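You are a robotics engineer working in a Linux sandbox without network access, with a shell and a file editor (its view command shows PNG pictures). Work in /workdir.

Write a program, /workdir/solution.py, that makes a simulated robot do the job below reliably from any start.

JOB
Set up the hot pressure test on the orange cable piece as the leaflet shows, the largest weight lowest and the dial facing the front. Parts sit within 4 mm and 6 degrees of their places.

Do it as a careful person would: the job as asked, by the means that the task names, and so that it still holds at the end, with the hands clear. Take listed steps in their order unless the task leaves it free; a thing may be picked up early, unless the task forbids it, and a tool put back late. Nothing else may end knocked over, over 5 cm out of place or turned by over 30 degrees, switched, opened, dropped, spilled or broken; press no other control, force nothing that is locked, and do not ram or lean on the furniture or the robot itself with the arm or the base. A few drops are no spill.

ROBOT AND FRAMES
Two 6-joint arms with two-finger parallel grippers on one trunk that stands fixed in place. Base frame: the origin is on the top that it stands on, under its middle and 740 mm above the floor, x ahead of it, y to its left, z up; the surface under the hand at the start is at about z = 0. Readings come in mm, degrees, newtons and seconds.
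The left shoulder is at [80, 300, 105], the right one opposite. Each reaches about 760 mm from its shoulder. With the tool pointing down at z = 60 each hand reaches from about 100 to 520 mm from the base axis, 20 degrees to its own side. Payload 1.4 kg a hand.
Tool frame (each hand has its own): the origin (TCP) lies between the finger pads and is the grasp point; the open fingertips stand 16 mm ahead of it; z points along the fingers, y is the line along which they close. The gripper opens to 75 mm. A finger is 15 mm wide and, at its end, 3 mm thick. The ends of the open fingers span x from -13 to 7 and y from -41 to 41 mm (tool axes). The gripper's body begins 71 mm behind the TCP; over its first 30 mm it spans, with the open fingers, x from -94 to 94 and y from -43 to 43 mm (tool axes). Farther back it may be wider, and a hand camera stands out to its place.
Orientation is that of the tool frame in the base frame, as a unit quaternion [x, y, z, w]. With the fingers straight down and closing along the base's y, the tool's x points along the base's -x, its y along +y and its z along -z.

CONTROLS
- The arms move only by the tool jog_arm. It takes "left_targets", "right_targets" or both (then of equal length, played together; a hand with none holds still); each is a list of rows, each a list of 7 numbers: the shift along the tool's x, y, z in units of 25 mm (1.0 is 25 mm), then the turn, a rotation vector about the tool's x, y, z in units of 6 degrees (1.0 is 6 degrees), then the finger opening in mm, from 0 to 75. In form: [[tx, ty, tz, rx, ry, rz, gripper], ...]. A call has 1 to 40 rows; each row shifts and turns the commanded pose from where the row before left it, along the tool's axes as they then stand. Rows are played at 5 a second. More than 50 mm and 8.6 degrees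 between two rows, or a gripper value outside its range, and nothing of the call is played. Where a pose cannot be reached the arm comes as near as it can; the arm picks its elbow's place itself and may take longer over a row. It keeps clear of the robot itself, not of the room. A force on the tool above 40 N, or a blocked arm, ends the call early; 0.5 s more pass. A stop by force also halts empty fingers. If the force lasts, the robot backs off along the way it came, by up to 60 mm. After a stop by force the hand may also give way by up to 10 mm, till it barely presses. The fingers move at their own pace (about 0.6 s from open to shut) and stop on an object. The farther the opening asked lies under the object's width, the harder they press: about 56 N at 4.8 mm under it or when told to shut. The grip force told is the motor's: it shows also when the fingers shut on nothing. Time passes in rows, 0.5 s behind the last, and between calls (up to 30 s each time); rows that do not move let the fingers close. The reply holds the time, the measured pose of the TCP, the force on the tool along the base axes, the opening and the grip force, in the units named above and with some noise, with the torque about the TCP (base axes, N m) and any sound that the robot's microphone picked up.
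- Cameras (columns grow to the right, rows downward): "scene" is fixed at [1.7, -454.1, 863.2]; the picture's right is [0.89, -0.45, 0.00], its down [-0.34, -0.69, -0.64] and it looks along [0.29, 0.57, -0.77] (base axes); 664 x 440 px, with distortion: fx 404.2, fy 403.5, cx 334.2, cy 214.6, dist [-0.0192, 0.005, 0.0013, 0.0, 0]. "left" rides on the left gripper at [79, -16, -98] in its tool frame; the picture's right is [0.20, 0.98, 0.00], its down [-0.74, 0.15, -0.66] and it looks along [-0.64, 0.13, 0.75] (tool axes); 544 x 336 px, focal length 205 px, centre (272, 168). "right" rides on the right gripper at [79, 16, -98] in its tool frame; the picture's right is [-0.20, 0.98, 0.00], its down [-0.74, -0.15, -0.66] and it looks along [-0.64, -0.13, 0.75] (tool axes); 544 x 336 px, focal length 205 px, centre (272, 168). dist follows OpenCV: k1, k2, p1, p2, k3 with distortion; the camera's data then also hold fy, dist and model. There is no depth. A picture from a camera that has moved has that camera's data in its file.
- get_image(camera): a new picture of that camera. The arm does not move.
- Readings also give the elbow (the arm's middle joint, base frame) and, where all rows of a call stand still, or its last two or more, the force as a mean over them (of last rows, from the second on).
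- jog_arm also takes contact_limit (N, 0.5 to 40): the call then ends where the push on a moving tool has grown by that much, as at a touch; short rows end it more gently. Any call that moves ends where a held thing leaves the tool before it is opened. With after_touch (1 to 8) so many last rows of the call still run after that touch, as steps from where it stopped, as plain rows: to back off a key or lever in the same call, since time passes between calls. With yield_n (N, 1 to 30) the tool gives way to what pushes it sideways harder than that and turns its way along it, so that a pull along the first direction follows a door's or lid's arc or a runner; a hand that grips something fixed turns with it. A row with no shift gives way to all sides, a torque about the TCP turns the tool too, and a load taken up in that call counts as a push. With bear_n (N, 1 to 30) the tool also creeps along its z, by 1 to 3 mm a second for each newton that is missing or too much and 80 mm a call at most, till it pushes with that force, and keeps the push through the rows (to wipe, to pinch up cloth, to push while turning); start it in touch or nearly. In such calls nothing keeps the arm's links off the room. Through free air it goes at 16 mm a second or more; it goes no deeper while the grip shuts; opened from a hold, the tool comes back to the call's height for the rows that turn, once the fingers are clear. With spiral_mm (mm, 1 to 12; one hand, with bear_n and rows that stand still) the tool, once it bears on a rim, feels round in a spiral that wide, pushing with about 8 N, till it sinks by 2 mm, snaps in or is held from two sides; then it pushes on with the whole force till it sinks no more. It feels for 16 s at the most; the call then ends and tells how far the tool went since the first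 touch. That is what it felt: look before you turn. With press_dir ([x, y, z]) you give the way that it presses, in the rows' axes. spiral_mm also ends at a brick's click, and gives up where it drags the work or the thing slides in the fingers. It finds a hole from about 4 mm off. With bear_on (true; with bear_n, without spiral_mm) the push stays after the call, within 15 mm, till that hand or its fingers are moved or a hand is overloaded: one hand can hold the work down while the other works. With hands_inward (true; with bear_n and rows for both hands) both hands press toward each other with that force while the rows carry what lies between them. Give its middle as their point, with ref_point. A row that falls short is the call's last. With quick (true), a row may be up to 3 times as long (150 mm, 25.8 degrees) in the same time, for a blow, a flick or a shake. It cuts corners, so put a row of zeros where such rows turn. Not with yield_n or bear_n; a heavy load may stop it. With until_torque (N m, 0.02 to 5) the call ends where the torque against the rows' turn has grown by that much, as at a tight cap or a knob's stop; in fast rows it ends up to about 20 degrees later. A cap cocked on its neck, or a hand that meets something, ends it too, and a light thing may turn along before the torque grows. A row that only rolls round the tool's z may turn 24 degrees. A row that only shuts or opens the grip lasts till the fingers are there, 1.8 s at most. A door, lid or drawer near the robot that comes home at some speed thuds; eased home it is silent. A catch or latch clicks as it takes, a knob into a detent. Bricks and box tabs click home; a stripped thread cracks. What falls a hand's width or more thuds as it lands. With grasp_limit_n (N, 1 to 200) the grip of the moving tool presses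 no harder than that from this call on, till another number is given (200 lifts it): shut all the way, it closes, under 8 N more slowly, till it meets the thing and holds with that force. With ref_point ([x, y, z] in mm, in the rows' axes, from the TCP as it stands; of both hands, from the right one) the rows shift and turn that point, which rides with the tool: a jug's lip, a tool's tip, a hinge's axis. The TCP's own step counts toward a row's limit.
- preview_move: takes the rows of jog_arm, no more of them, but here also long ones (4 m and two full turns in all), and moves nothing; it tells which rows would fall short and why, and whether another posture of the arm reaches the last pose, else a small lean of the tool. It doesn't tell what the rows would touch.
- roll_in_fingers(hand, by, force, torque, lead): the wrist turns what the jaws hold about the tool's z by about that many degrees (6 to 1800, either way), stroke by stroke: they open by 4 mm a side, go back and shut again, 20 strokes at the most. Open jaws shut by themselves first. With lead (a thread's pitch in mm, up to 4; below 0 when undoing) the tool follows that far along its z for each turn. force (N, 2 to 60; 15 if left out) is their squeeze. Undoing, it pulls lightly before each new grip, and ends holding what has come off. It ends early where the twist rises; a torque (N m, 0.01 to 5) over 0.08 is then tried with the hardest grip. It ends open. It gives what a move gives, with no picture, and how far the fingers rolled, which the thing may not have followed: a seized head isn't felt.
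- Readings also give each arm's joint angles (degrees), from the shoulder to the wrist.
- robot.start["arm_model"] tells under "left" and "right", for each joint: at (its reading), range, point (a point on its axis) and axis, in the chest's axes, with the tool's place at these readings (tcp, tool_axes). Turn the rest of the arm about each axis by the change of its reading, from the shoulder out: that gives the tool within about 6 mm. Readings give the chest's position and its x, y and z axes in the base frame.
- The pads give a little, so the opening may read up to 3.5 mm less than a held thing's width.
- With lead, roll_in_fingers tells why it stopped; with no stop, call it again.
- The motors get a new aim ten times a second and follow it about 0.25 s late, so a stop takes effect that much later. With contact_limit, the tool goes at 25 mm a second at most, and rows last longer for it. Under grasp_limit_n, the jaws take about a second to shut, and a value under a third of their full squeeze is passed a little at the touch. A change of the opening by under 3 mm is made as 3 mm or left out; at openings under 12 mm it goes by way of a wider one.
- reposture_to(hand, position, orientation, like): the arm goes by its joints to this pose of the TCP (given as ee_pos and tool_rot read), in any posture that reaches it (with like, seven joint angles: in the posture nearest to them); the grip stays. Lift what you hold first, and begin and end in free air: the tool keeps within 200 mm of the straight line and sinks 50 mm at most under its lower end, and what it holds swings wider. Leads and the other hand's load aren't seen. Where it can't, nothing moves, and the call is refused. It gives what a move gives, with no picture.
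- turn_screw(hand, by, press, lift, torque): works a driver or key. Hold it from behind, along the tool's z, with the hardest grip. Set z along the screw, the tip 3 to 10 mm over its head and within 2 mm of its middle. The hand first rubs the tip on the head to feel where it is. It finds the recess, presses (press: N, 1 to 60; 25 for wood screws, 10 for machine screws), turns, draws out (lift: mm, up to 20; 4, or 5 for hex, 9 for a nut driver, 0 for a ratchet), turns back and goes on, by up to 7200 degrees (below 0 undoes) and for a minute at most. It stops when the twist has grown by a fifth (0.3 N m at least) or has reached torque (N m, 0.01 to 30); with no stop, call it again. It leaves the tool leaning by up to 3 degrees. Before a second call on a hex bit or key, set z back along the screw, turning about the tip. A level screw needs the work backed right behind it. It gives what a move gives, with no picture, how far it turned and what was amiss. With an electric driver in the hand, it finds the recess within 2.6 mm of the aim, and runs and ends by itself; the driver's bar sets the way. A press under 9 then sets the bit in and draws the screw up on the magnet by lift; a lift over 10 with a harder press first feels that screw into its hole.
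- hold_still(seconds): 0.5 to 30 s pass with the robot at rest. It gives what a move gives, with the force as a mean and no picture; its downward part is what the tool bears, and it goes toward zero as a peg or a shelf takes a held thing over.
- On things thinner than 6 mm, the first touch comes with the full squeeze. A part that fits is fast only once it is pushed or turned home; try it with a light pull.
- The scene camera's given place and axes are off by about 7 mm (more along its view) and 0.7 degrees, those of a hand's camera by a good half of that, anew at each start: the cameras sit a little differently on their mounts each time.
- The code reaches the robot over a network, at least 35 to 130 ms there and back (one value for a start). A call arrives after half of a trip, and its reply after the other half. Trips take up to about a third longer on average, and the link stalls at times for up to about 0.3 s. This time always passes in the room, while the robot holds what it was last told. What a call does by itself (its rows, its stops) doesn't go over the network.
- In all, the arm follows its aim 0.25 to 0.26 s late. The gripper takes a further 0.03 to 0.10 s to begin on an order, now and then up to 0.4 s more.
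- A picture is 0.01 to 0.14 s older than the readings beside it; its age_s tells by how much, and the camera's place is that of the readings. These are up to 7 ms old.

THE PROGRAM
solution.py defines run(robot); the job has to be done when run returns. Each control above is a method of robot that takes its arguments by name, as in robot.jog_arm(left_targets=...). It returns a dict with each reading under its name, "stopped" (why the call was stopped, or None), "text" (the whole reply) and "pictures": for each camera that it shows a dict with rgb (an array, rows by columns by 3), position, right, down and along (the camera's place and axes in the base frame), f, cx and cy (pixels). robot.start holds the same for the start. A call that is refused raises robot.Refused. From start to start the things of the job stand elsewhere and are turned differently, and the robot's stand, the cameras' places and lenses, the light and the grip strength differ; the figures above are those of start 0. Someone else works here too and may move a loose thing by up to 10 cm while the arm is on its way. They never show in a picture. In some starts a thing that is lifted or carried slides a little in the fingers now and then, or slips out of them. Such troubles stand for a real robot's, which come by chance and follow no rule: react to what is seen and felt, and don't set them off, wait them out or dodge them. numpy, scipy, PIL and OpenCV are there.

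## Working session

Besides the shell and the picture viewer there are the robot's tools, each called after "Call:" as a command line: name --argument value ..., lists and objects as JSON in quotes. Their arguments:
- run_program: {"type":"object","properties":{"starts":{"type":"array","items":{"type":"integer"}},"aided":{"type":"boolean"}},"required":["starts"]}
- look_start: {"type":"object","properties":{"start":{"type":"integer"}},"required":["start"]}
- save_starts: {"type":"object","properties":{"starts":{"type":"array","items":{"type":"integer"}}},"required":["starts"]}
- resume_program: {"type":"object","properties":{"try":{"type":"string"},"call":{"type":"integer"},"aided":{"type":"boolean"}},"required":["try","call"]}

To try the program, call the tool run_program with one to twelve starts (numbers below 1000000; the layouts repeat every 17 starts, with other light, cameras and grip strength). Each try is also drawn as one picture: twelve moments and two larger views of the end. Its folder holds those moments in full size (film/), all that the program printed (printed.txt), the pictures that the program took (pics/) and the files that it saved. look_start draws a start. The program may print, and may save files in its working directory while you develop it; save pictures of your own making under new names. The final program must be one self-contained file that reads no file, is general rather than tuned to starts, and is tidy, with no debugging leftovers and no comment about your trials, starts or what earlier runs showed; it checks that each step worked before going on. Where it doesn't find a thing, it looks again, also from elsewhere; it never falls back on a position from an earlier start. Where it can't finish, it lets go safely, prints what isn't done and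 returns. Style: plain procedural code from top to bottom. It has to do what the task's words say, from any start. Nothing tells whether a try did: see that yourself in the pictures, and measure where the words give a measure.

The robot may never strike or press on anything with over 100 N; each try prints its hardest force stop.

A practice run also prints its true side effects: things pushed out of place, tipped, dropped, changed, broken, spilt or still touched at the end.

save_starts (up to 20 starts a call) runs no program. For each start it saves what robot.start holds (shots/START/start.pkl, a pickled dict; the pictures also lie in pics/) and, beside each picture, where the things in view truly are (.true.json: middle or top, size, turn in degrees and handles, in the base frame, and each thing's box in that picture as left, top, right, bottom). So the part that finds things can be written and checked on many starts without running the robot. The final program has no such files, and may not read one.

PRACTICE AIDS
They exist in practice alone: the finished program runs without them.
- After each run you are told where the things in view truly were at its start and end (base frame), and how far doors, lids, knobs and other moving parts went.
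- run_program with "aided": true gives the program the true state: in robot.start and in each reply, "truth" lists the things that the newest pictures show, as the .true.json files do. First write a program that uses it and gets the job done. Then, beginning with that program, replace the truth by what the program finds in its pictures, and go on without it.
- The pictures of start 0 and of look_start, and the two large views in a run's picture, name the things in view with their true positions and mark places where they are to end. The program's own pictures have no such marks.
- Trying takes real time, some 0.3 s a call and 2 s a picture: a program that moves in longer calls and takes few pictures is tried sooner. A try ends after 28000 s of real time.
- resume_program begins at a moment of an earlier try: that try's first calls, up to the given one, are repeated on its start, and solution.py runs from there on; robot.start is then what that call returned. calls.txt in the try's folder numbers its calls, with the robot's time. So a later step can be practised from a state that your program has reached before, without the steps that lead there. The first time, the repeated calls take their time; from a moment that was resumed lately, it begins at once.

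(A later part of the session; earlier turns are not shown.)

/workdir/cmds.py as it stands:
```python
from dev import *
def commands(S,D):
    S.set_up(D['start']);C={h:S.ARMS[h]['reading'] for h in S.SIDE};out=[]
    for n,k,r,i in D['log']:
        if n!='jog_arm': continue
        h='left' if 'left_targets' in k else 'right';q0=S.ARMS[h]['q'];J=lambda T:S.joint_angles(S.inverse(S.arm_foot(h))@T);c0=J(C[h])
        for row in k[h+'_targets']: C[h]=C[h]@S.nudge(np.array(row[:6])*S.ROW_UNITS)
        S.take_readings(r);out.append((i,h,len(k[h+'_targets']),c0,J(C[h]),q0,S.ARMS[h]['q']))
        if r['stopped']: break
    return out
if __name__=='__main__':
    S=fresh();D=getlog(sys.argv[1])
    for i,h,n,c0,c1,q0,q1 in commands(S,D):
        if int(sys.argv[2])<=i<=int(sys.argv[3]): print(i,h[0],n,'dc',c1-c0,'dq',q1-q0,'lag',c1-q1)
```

View /workdir/v/a.png

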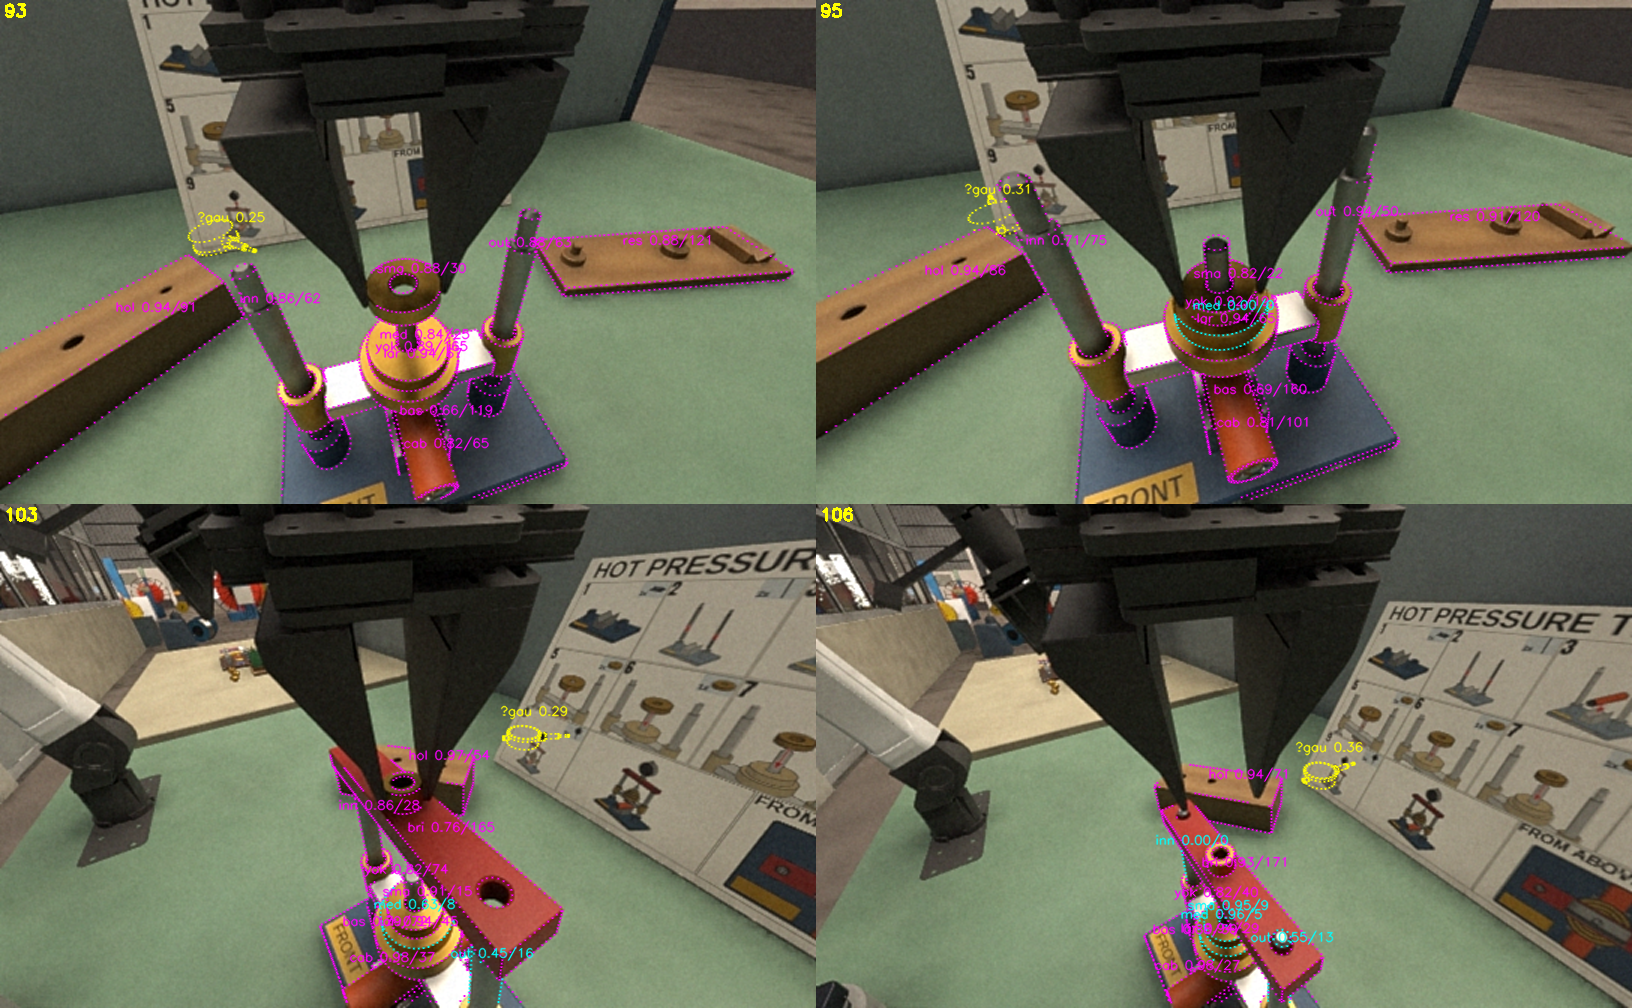

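```bash
cd /workdir && python cmds.py 012_start0 243 268 | cut -c1-9,95-; python cmds.py 012_start9 170 196 | cut -c1-9,95-
```

```text
244 l 7 d[ 0.05  0.88 -0.47  0.26  0.13 -0.24]
245 l 2 d[ 0.18  0.89 -1.42  1.02 -0.27 -0.04]
246 l 2 d[-0.02  0.67 -0.7   0.54  0.28  0.18]
247 l 2 d[ 0.09  0.65  0.14 -0.04  0.05  0.35]
248 l 2 d[ 0.12  0.66  0.14  0.02 -0.48  0.18]
250 l 5 d[-0.64  2.27  0.48 -2.48  0.65 -0.87]
251 l 4 d[-0.75  2.7  -0.01 -2.35  0.75 -1.08]
252 l 3 d[-0.81  3.03 -0.55 -2.84  0.7  -1.23]
253 l 3 d[-0.93  3.3  -0.45 -3.28  0.7  -1.4 ]
254 l 3 d[-1.03  3.62 -0.32 -3.87  0.8  -1.45]
256 l 3 d[-1.14  3.71 -0.7  -4.1   0.67 -1.66]
257 l 3 d[-1.26  4.08 -0.15 -4.69  0.74 -1.85]
258 l 3 d[-1.41  4.31 -0.31 -5.22  0.79 -2.05]
259 l 3 d[-1.42  4.76 -0.81 -5.14  0.59 -2.08]
260 l 3 d[-1.52  5.07 -1.24 -5.72  0.31 -2.18]
261 l 4 d -5.92  0.37 -2.23]
262 l 4 d -5.76  0.44 -2.21]
263 l 9 d[-1.35  1.63  3.31 -7.73  0.14 -1.98]
264 r 4 d  0.13  0.15 -0.04]
265 l 30  -30.05] lag [  0.79 -10.46  16.6   -5.96   2.45  -7.98]
266 r 31  -94.41] lag [ 0.66 -0.31  0.49 -0.46  0.43  0.19]
268 r 8 d] lag [  8.93  -0.23   9.24 -11.14   0.7    8.93]
170 r 4 d  0.56  0.55 -0.46]
171 r 19  -65.88] lag [ 0.47 -0.84  1.71 -0.27  0.64 -1.83]
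173 r 8 d] lag [  4.96   1.61   9.89 -10.16  -0.56   2.04]
174 r 7 d[  5.02   1.81  10.21 -10.5   -0.54   2.2 ]
175 r 7 d[  5.76   1.8   10.8  -11.14  -0.61   2.5 ]
176 r 7 d[  5.88   2.1   11.29 -11.7   -0.62   2.56]
177 r 7 d[  6.68   2.34  11.9  -12.71  -0.79   2.94]
179 r 11  [  9.14   5.11  16.7  -20.24  -1.15   4.23]
180 r 11  [  9.4    5.65  17.54 -21.62  -0.81   4.48]
181 r 11  [  9.43   6.06  18.54 -22.83  -0.88   4.12]
182 r 12  [  9.89   6.17  19.2  -23.91  -0.58   4.1 ]
183 r 12  [  9.88   6.26  20.03 -25.03  -0.5    4.01]
185 r 12 7] lag [ 14.19   4.58  33.67 -38.05  -0.54   4.84]
186 r 20  [ 14.64   4.6   34.16 -38.56  -0.54   5.21]
187 r 20  [ 14.93   4.39  34.93 -38.9   -0.45   4.99]
188 r 20  [ 15.35   4.4   35.34 -39.39  -0.3    5.23]
189 r 20  [ 15.8    4.17  35.87 -39.92  -0.21   5.5 ]
190 r 4 d.84 -39.88  -0.05   5.32]
191 r 4 d.95 -39.86  -0.05   5.26]
192 r 11  ] lag [  7.2   -3.35  21.95 -17.23   1.26  -4.08]
193 r 13  [  7.71  -3.56  22.8  -17.85   1.37  -4.38]
195 r 16 4] lag [ 13.33  -0.24  32.94 -32.13   1.08   0.46]
196 r 17  [ 13.75  -0.72  33.42 -32.55   1.16   0.09]
```

```bash
cd /workdir; ls; wc -l src/*.py wrap.py build.sh; cat build.sh; cat src/a_geom.py
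```

```text
__pycache__
build.sh
bundle.py
c0.pkl
c1.pkl
cmds.py
crop.py
dev.py
dims.py
e1.py
e2.py
ed.py
eng.py
fing.pkl
fing.py
fr.py
lib0.py
lib1.py
models.py
mont.py
off.py
pics
pv.py
pv2.py
pv3.py
runs
see.py
shots
sim.py
solution.py
src
start0
t1.py
t10.py
t11.py
t2.py
t3.py
t4.py
t5.py
t6.py
t7.py
t8.py
t9.py
t9.sh
v
v1.py
wrap.py
  374 src/a_geom.py
  484 src/b_see.py
  256 src/c_move.py
  256 src/d_job.py
   36 wrap.py
    1 build.sh
 1407 total
cd /workdir; cat src/?_*.py wrap.py $1 > solution.py; python -m py_compile solution.py
"""Set up the hot pressure test rig: rods, cable, yoke, three weights, bridge and dial gauge.

The wrist cameras fit the outlines of the parts. One Kalman filter holds the places of all things
together with the errors of both arms and cameras. Units are mm and degrees; poses are 4 x 4 matrices,
and most functions also take stacks of them.
"""
import cv2
import numpy as np
from scipy.ndimage import distance_transform_edt
from scipy.spatial import ConvexHull
from scipy.spatial.transform import Rotation


# ---------------------------------------------------------------- poses

def unit(v):
    return v / (np.linalg.norm(v, axis=-1, keepdims=True) + 1e-12)


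def frame(position, rotation=np.eye(3)):
    position = np.asarray(position, float)
    pose = np.zeros(np.broadcast_shapes(position.shape[:-1], rotation.shape[:-2]) + (4, 4))
    pose[..., :3, :3], pose[..., :3, 3], pose[..., 3, 3] = rotation, position, 1
    return pose


def shift(x=0, y=0, z=0):
    return frame(np.stack(np.broadcast_arrays(x, y, z), -1))


def turn(axis, degrees):
    angle = np.radians(degrees)
    i, j = {'x': (1, 2), 'y': (2, 0), 'z': (0, 1)}[axis]
    pose = np.tile(np.eye(4), np.shape(angle) + (1, 1))
    pose[..., i, i] = pose[..., j, j] = np.cos(angle)
    pose[..., j, i], pose[..., i, j] = np.sin(angle), -np.sin(angle)
    return pose


def inverse(pose):
    back = np.swapaxes(pose[..., :3, :3], -1, -2)
    return frame(-(back @ pose[..., :3, 3:])[..., 0], back)


def carry(pose, points):
    return np.asarray(points) @ np.swapaxes(pose[..., :3, :3], -1, -2) + pose[..., None, :3, 3]


def moved(pose, step):
    """The pose shifted by step[:3] and turned by step[3:] about its own origin, in its parent's axes."""
    step = np.asarray(step, float)
    spin = Rotation.from_rotvec(np.radians(step[..., 3:]).reshape(-1, 3)).as_matrix()
    return frame(pose[..., :3, 3] + step[..., :3], spin.reshape(step.shape[:-1] + (3, 3)) @ pose[..., :3, :3])


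def step_between(start, end):
    spin = end[..., :3, :3] @ np.swapaxes(start[..., :3, :3], -1, -2)
    angles = np.degrees(Rotation.from_matrix(spin.reshape(-1, 3, 3)).as_rotvec())
    return np.concatenate([end[..., :3, 3] - start[..., :3, 3], angles.reshape(spin.shape[:-1])], -1)


def nudge(step):
    return moved(np.eye(4), step)


def straight(start, end, pace=12, spin=4):
    """Poses on the straight way from start (left out) to end."""
    step = step_between(start, end)
    count = int(max(np.linalg.norm(step[:3]) / pace, np.linalg.norm(step[3:]) / spin)) + 1
    return moved(start, np.outer(np.arange(1, count + 1) / count, step))


# ---------------------------------------------------------------- shapes

TABLE, BLUE, RED, ORANGE, BRASS, WOOD, STEEL, PALE, DARK, MIRROR, ROBOT = range(11)
BOX_EDGES = [(0, 1), (2, 3), (4, 5), (6, 7), (0, 2), (1, 3), (4, 6), (5, 7), (0, 4), (1, 5), (2, 6), (3, 7)]


def hull(corners, colour, edges=()):
    corners = np.array(corners, float)
    return dict(planes=np.unique(ConvexHull(corners).equations.round(6), axis=0), corners=corners, colour=colour,
                lines=[corners[list(edge)] for edge in edges])


def box(xs, ys, zs, colour):
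    return hull([[x, y, z] for x in xs for y in ys for z in zs], colour, BOX_EDGES)


def cylinder(start, end, radius, colour, bore=0, rims=(0, 1)):
    start, end = np.array(start, float), np.array(end, float)
    w = unit(end - start)
    u = unit(np.cross(w, [0.36, 0.48, 0.8]))
    axes = np.array([u, np.cross(w, u), w])
    angles = np.arange(12) * np.pi / 6
    ring = radius * np.c_[np.cos(angles), np.sin(angles)] @ axes[:2]
    return dict(start=start, length=np.linalg.norm(end - start), axes=axes, radius=radius, bore=bore, rims=rims,
                colour=colour, corners=np.vstack([start + ring, end + ring]))


def post(x, low, high, radius, colour, bore=0, rims=(0, 1)):
    return cylinder([x, 0, low], [x, 0, high], radius, colour, bore, rims)


def vee_half(side):
    section = ((0, 12), (16, 12), (16, 43), (13, 43), (0, 30))
    edges = [(2, 3), (4, 5), (6, 7), (2, 4), (3, 5), (6, 8), (7, 9)]
    return hull([[side * x, y, z] for x, z in section for y in (-28, 28)], STEEL, edges)


ROD = [post(0, 0, 137, 6, STEEL), post(0, 137, 153, 4, STEEL, rims=(1,))]
SHAPES = {
    'base': [box((-85, 85), (-50, 50), (3, 12), BLUE), vee_half(-1), vee_half(1),
             post(-55, 12, 41.3, 12.8, BLUE, 6.6), post(55, 12, 41.3, 12.8, BLUE, 6.6)],
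    'holder': [box((-90, 90), (-35, 35), (0, 48), WOOD)],
    'rest': [box((-115, 115), (-40, 40), (0, 12), WOOD)],
    'bridge': [box((-70, 70), (-12, 12), (0, 12), RED), post(0, 12, 22, 8.5, BRASS, 5),
               post(-55, 11.9, 12.1, 5.2, MIRROR, rims=(1,)), post(55, 11.9, 12.1, 5.2, MIRROR, rims=(1,))],
    'cable': [cylinder([-50, 0, 0], [50, 0, 0], 11, ORANGE), cylinder([-50.1, 0, 0], [50.1, 0, 0], 9.5, STEEL)],
    'yoke': [post(-55, 4.3, 33.7, 10.9, BRASS, 7), post(55, 4.3, 33.7, 10.9, BRASS, 7),
             box((-45.6, 45.6), (-11.4, 11.4), (12, 24), STEEL), post(0, 24, 74.3, 4.9, STEEL),
             box((-14, 14), (-0.5, 0.5), (0, 12), DARK)],
    'large weight': [post(0, 0, 12, 26, BRASS, 5.8)],
    'medium weight': [post(0, 0, 9.5, 21, BRASS, 5.8)],
    'small weight': [post(0, 0, 8, 16, BRASS, 5.8)],
    'gauge': [cylinder([0, -10, 21], [0, -5, 21], 26.5, DARK), cylinder([0, -10.1, 21], [0, -9, 21], 24, PALE),
              cylinder([0, -5, 21], [0, 9.9, 21], 25.4, MIRROR, rims=()),
              cylinder([0, 9.8, 21], [0, 10, 21], 25.5, PALE, rims=(1,)),
              post(0, -14, -4, 7, STEEL), post(0, -37, -14, 4, STEEL), post(0, -54, -37, 1.75, STEEL),
              post(0, 46, 54, 3.5, STEEL)],
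    'outer rod': ROD,
    'inner rod': ROD,
}
NAMES = list(SHAPES)
RODS = ('outer rod', 'inner rod')
WEIGHTS = ('large weight', 'medium weight', 'small weight')

# One finger in sections along the tool's z: z, far x, near x and thickness.
FINGER = np.array([[16.5, -7, 6.5, 2.5], [-10.7, -20, 6.5, 7.2], [-47, -56, 6.5, 22.5], [-66, -94, 6.5, 26]])
HAND_BODY = [box((-90, 10), (-62, 62), (-96, -62), ROBOT), post(-44, -190, -96, 32, ROBOT)]
FRAMEWORK = [post(-20, 0, 900, 30, ROBOT), box((-75, 35), (-55, 55), (0, 6), ROBOT)] + [
    cylinder([60, y, 0], [60, y, top], radius, ROBOT) for y in (-300, 300) for radius, top in ((56, 45), (42, 150))]


def hand_shape(gap):
    return HAND_BODY + [
        hull([[x, side * (gap / 2 + y), z] for z, far, near, thick in FINGER[k:k + 2]
              for x in (far, near) for y in (0, thick)], ROBOT) for side in (-1, 1) for k in range(3)]


def distance(solid, points):
    """Roughly how far the points lie outside the solid; below 0 inside."""
    if 'planes' in solid:
        return (points @ solid['planes'][:, :3].T + solid['planes'][:, 3]).max(-1)
    local = (points - solid['start']) @ solid['axes'].T
    return np.maximum(np.hypot(local[..., 0], local[..., 1]) - solid['radius'],
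                      np.abs(local[..., 2] - solid['length'] / 2) - solid['length'] / 2)


def entry(solid, eye, rays, grow):
    """The t at which eye + t * ray enters the solid, or infinity."""
    with np.errstate(all='ignore'):
        if 'planes' in solid:
            planes = solid['planes']
            slope = rays @ planes[:, :3].T
            t = (grow - planes[:, :3] @ eye - planes[:, 3]) / slope
            near, far = np.where(slope < 0, t, -np.inf).max(1), np.where(slope >= 0, t, np.inf).min(1)
        else:
            e, d = solid['axes'] @ (eye - solid['start']), rays @ solid['axes'].T
            a, b = d[:, 0] ** 2 + d[:, 1] ** 2, d[:, :2] @ e[:2]
            root = np.sqrt(b * b - a * (e[:2] @ e[:2] - (solid['radius'] + grow) ** 2))
            foot, top = (-grow - e[2]) / d[:, 2], (solid['length'] + grow - e[2]) / d[:, 2]
            near = np.maximum((-b - root) / a, np.minimum(foot, top))
            far = np.minimum((root - b) / a, np.maximum(foot, top))
        return np.where((near < far) & (near > 0), near, np.inf)


def outline(shape, eye, spacing):
    """Points on the edges, rims and flanks of a shape as seen from eye, their directions and their solids."""
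    points, directions, ends = [], [], []
    for solid in shape:
        lines = list(solid.get('lines', ()))
        if solid.get('rims'):
            u, v, w = solid['axes']
            for radius in filter(None, (solid['radius'], solid['bore'])):
                angles = np.linspace(0, 2 * np.pi, max(int(6.3 * radius / spacing), 10), endpoint=False)[:, None]
                for rim in solid['rims']:
                    points.append(solid['start'] + rim * solid['length'] * w
                                  + radius * (np.cos(angles) * u + np.sin(angles) * v))
                    directions.append(np.cos(angles) * v - np.sin(angles) * u)
            x, y, _ = solid['axes'] @ (eye - solid['start'])
            for side in (-1, 1):
                angle = np.arctan2(y, x) + side * np.arccos(min(solid['radius'] / (np.hypot(x, y) + 1e-9), 1))
                foot = solid['start'] + solid['radius'] * (np.cos(angle) * u + np.sin(angle) * v)
                lines.append((foot, foot + solid['length'] * w))
        for a, b in lines:
            count = int(np.linalg.norm(b - a) / spacing + 0.5)
            points.append(a + np.outer((np.arange(count) + 0.5) / max(count, 1), b - a))
            directions.append(np.tile(unit(b - a), (count, 1)))
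        ends.append(sum(map(len, points)))
    return np.vstack(points), np.vstack(directions), np.searchsorted(ends, np.arange(ends[-1]), 'right')


def corners(shape):
    return np.vstack([solid['corners'] for solid in shape])


# ---------------------------------------------------------------- the arms

SIDE = {'left': 1, 'right': -1}
LOWEST = np.array([-148, -88, 2, -88, -88, -118.])
HIGHEST = np.array([148, 118, 175, 88, 88, 118.])
FLANGE = turn('y', 90) @ shift(44, 0, 166.3)
DOWN = turn('y', 180)


def arm_foot(hand):
    return shift(60, 300 * SIDE[hand])


def links(q):
    """Frames of shoulder, elbow, wrist, hand and tool over the arm's foot, for joint angles q."""
    shoulder = turn('z', q[..., 0]) @ shift(20, 0, 105) @ turn('y', q[..., 1])
    elbow = shoulder @ shift(z=264) @ turn('y', q[..., 2] - 90)
    wrist = elbow @ shift(245, 0, 60) @ turn('y', q[..., 3])
    hand = wrist @ shift(74) @ turn('z', q[..., 4])
    return shoulder, elbow, wrist, hand, hand @ turn('x', q[..., 5]) @ FLANGE


def joint_angles(tool):
    """Joint angles for a tool pose over the arm's foot; NaN where it is out of reach."""
    hand = tool @ inverse(FLANGE)
    x, y, z = np.moveaxis(hand[..., :3, 3], -1, 0)
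    swing = np.degrees(np.arctan2(y, x))
    local = turn('z', -swing) @ hand
    yaw = np.degrees(np.arcsin(np.clip(local[..., 1, 0], -1, 1)))
    pitch = np.arctan2(-local[..., 2, 0], local[..., 0, 0])
    roll = np.degrees(np.arctan2(-local[..., 1, 2], local[..., 1, 1]))
    out, up = np.hypot(x, y) - 20 - 74 * np.cos(pitch), z - 105 + 74 * np.sin(pitch)
    upper, lower = 264, np.hypot(245, 60)
    with np.errstate(invalid='ignore'):
        bend = np.arccos((out ** 2 + up ** 2 - upper ** 2 - lower ** 2) / (2 * upper * lower))
    lift = np.degrees(np.arctan2(out, up) - np.arctan2(lower * np.sin(bend), upper + lower * np.cos(bend)))
    elbow = np.degrees(bend + np.arctan2(60, 245))
    return np.stack([swing, lift, elbow, np.degrees(pitch) + 90 - lift - elbow, yaw, roll], -1)


def joint_room(q):
    return np.nan_to_num(np.minimum(q - LOWEST, HIGHEST - q).min(-1), nan=-99)


def gravity_torques(q):
    frames = links(q)
    at = [f[..., :3, 3] for f in frames]
    masses = [(1.3, (at[0] + at[1]) / 2), (1.0, (at[1] + at[2]) / 2), (0.45, (at[2] + at[3]) / 2),
              (1.1, 0.72 * at[3] + 0.28 * at[4])]
    torques = np.zeros(np.shape(q))
    for k, axis in enumerate((1, 1, 1, 2)):
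        moment = sum(mass * (centre - at[k]) for mass, centre in masses[k:]) * 9.81e-3
        torques[..., k + 1] = moment[..., 0] * frames[k][..., 1, axis] - moment[..., 1] * frames[k][..., 0, axis]
    return torques


# ---------------------------------------------------------------- the filter

# Each arm's errors: foot, joint zeros, sag per N m, what wanders with the posture, and the camera's seat.
FOOT, ZERO, SAG, WANDER, SEAT = (slice(k, k + 6) for k in range(0, 30, 6))
ARM_SPREAD = np.array([7, 7, 4, .7, .7, .7] + [1.5] * 6 + [0, .15, .25, .5, .5, 0]
                      + [.7, .7, .7, .17, .17, .17] + [3, 3, 5, .3, .3, .3])
SLOT = {'left': slice(0, 30), 'right': slice(30, 60)}
SLOT.update({name: slice(60 + 6 * k, 66 + 6 * k) for k, name in enumerate(NAMES)})
MEAN = np.zeros(60 + 6 * len(NAMES))
COVARIANCE = np.diag(np.r_[ARM_SPREAD, ARM_SPREAD, np.zeros(6 * len(NAMES))] ** 2)
ARMS = {}
THINGS = {}


def true_tool(hand, q, state=MEAN):
    errors = state[..., SLOT[hand]]
    bent = q + errors[..., ZERO] + errors[..., SAG] * gravity_torques(q)
    return arm_foot(hand) @ nudge(errors[..., FOOT]) @ links(bent)[-1] @ nudge(errors[..., WANDER])


def angles_for(hand, tool):
    """The joint readings at which the tool truly has this pose."""
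    errors = MEAN[SLOT[hand]]
    q = joint_angles(inverse(arm_foot(hand) @ nudge(errors[FOOT])) @ tool @ inverse(nudge(errors[WANDER])))
    q = q - errors[ZERO]
    return q - errors[SAG] * gravity_torques(q - errors[SAG] * gravity_torques(q))


def pose_of(name, state=MEAN):
    """Where a hand or a thing is. Each thing is kept relative to what bears it."""
    if name is None:
        return np.eye(4)
    if name in ARMS:
        return true_tool(name, ARMS[name]['q'], state)
    thing = THINGS[name]
    return pose_of(thing['on'], state) @ moved(thing['pose'], state[..., SLOT[name]])


def camera_seat(hand, state=MEAN):
    return ARMS[hand]['seat'] @ nudge(state[..., SLOT[hand]][..., SEAT])


def camera_of(hand, state=MEAN):
    return pose_of(hand, state) @ camera_seat(hand, state)


def put(name, on, pose, spread):
    """Start anew with a thing at this pose on its bearer, with this uncertainty."""
    THINGS.setdefault(name, {}).update(on=on, pose=pose, lost=False)
    MEAN[SLOT[name]] = COVARIANCE[SLOT[name]] = COVARIANCE[:, SLOT[name]] = 0
    loosen(name, spread)


def loosen(name, spread):
    COVARIANCE[SLOT[name], SLOT[name]] += np.diag(np.square(spread, dtype=float))


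def linearised(pose_function):
    """A pose as the filter expects it, and how it changes with each entry of the state."""
    poses = pose_function(MEAN + np.vstack([np.zeros(len(MEAN)), 0.01 * np.eye(len(MEAN))]))
    return poses[0], step_between(poses[0], poses[1:]).T / 0.01


def absorb(slopes, information, pull, floor):
    """Kalman update by a measured pose, trusted no further than the spread floor."""
    cap = np.linalg.inv(np.eye(6) + information @ floor)
    information, pull = cap @ information, cap @ pull
    cross = COVARIANCE @ slopes.T
    gain = cross @ np.linalg.inv(np.eye(6) + information @ slopes @ cross)
    MEAN[:] += gain @ pull
    COVARIANCE[:] -= gain @ information @ cross.T
    COVARIANCE[:] = (COVARIANCE + COVARIANCE.T) / 2


def note_tool(hand, tool):
    """Note an arm's reading. What was learnt in one posture fades with the way gone since."""
    arm = ARMS[hand]
    q = joint_angles(inverse(arm_foot(hand)) @ tool)
    keep = np.exp(-np.linalg.norm(q - arm.get('q', q)) / 90)
    index = np.arange(len(MEAN))[SLOT[hand]][WANDER]
    MEAN[index] *= keep
    COVARIANCE[index] *= keep
    COVARIANCE[:, index] *= keep
    COVARIANCE[index, index] += (1 - keep ** 2) * ARM_SPREAD[WANDER] ** 2
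    arm.update(q=q, reading=tool)


def take_readings(reply):
    for hand, arm in ARMS.items():
        note_tool(hand, frame(reply[hand + '_ee_pos'], Rotation.from_quat(reply[hand + '_tool_rot']).as_matrix()))
        arm.update(gap=reply[hand + '_finger_gap'], force=np.array(reply[hand + '_wrist_force']))


def camera_reading(picture):
    axes = np.array([picture['right'], picture['down'], picture['along']]).T
    return frame(picture['position'], Rotation.from_matrix(axes).as_matrix())


def set_up(start):
    ARMS.update(left={}, right={})
    take_readings(start)
    for hand, arm in ARMS.items():
        picture = start['pictures'][hand]
        arm.update(seat=inverse(arm['reading']) @ camera_reading(picture), command=arm['reading'],
                   opening=75, lens=(picture['f'], picture['cx'] - 0.5, picture['cy'] - 0.5))


def arm_shape(hand):
    """The links of an arm as it stands, in the base frame."""
    at = [(arm_foot(hand) @ f)[:3, 3] for f in links(ARMS[hand]['q'])[:4]] + [camera_of(hand)[:3, 3]]
    return [cylinder(a - 25 * unit(b - a), b + 25 * unit(b - a), radius, ROBOT)
            for a, b, radius in zip(at, at[1:], (50, 50, 42, 25))]
```

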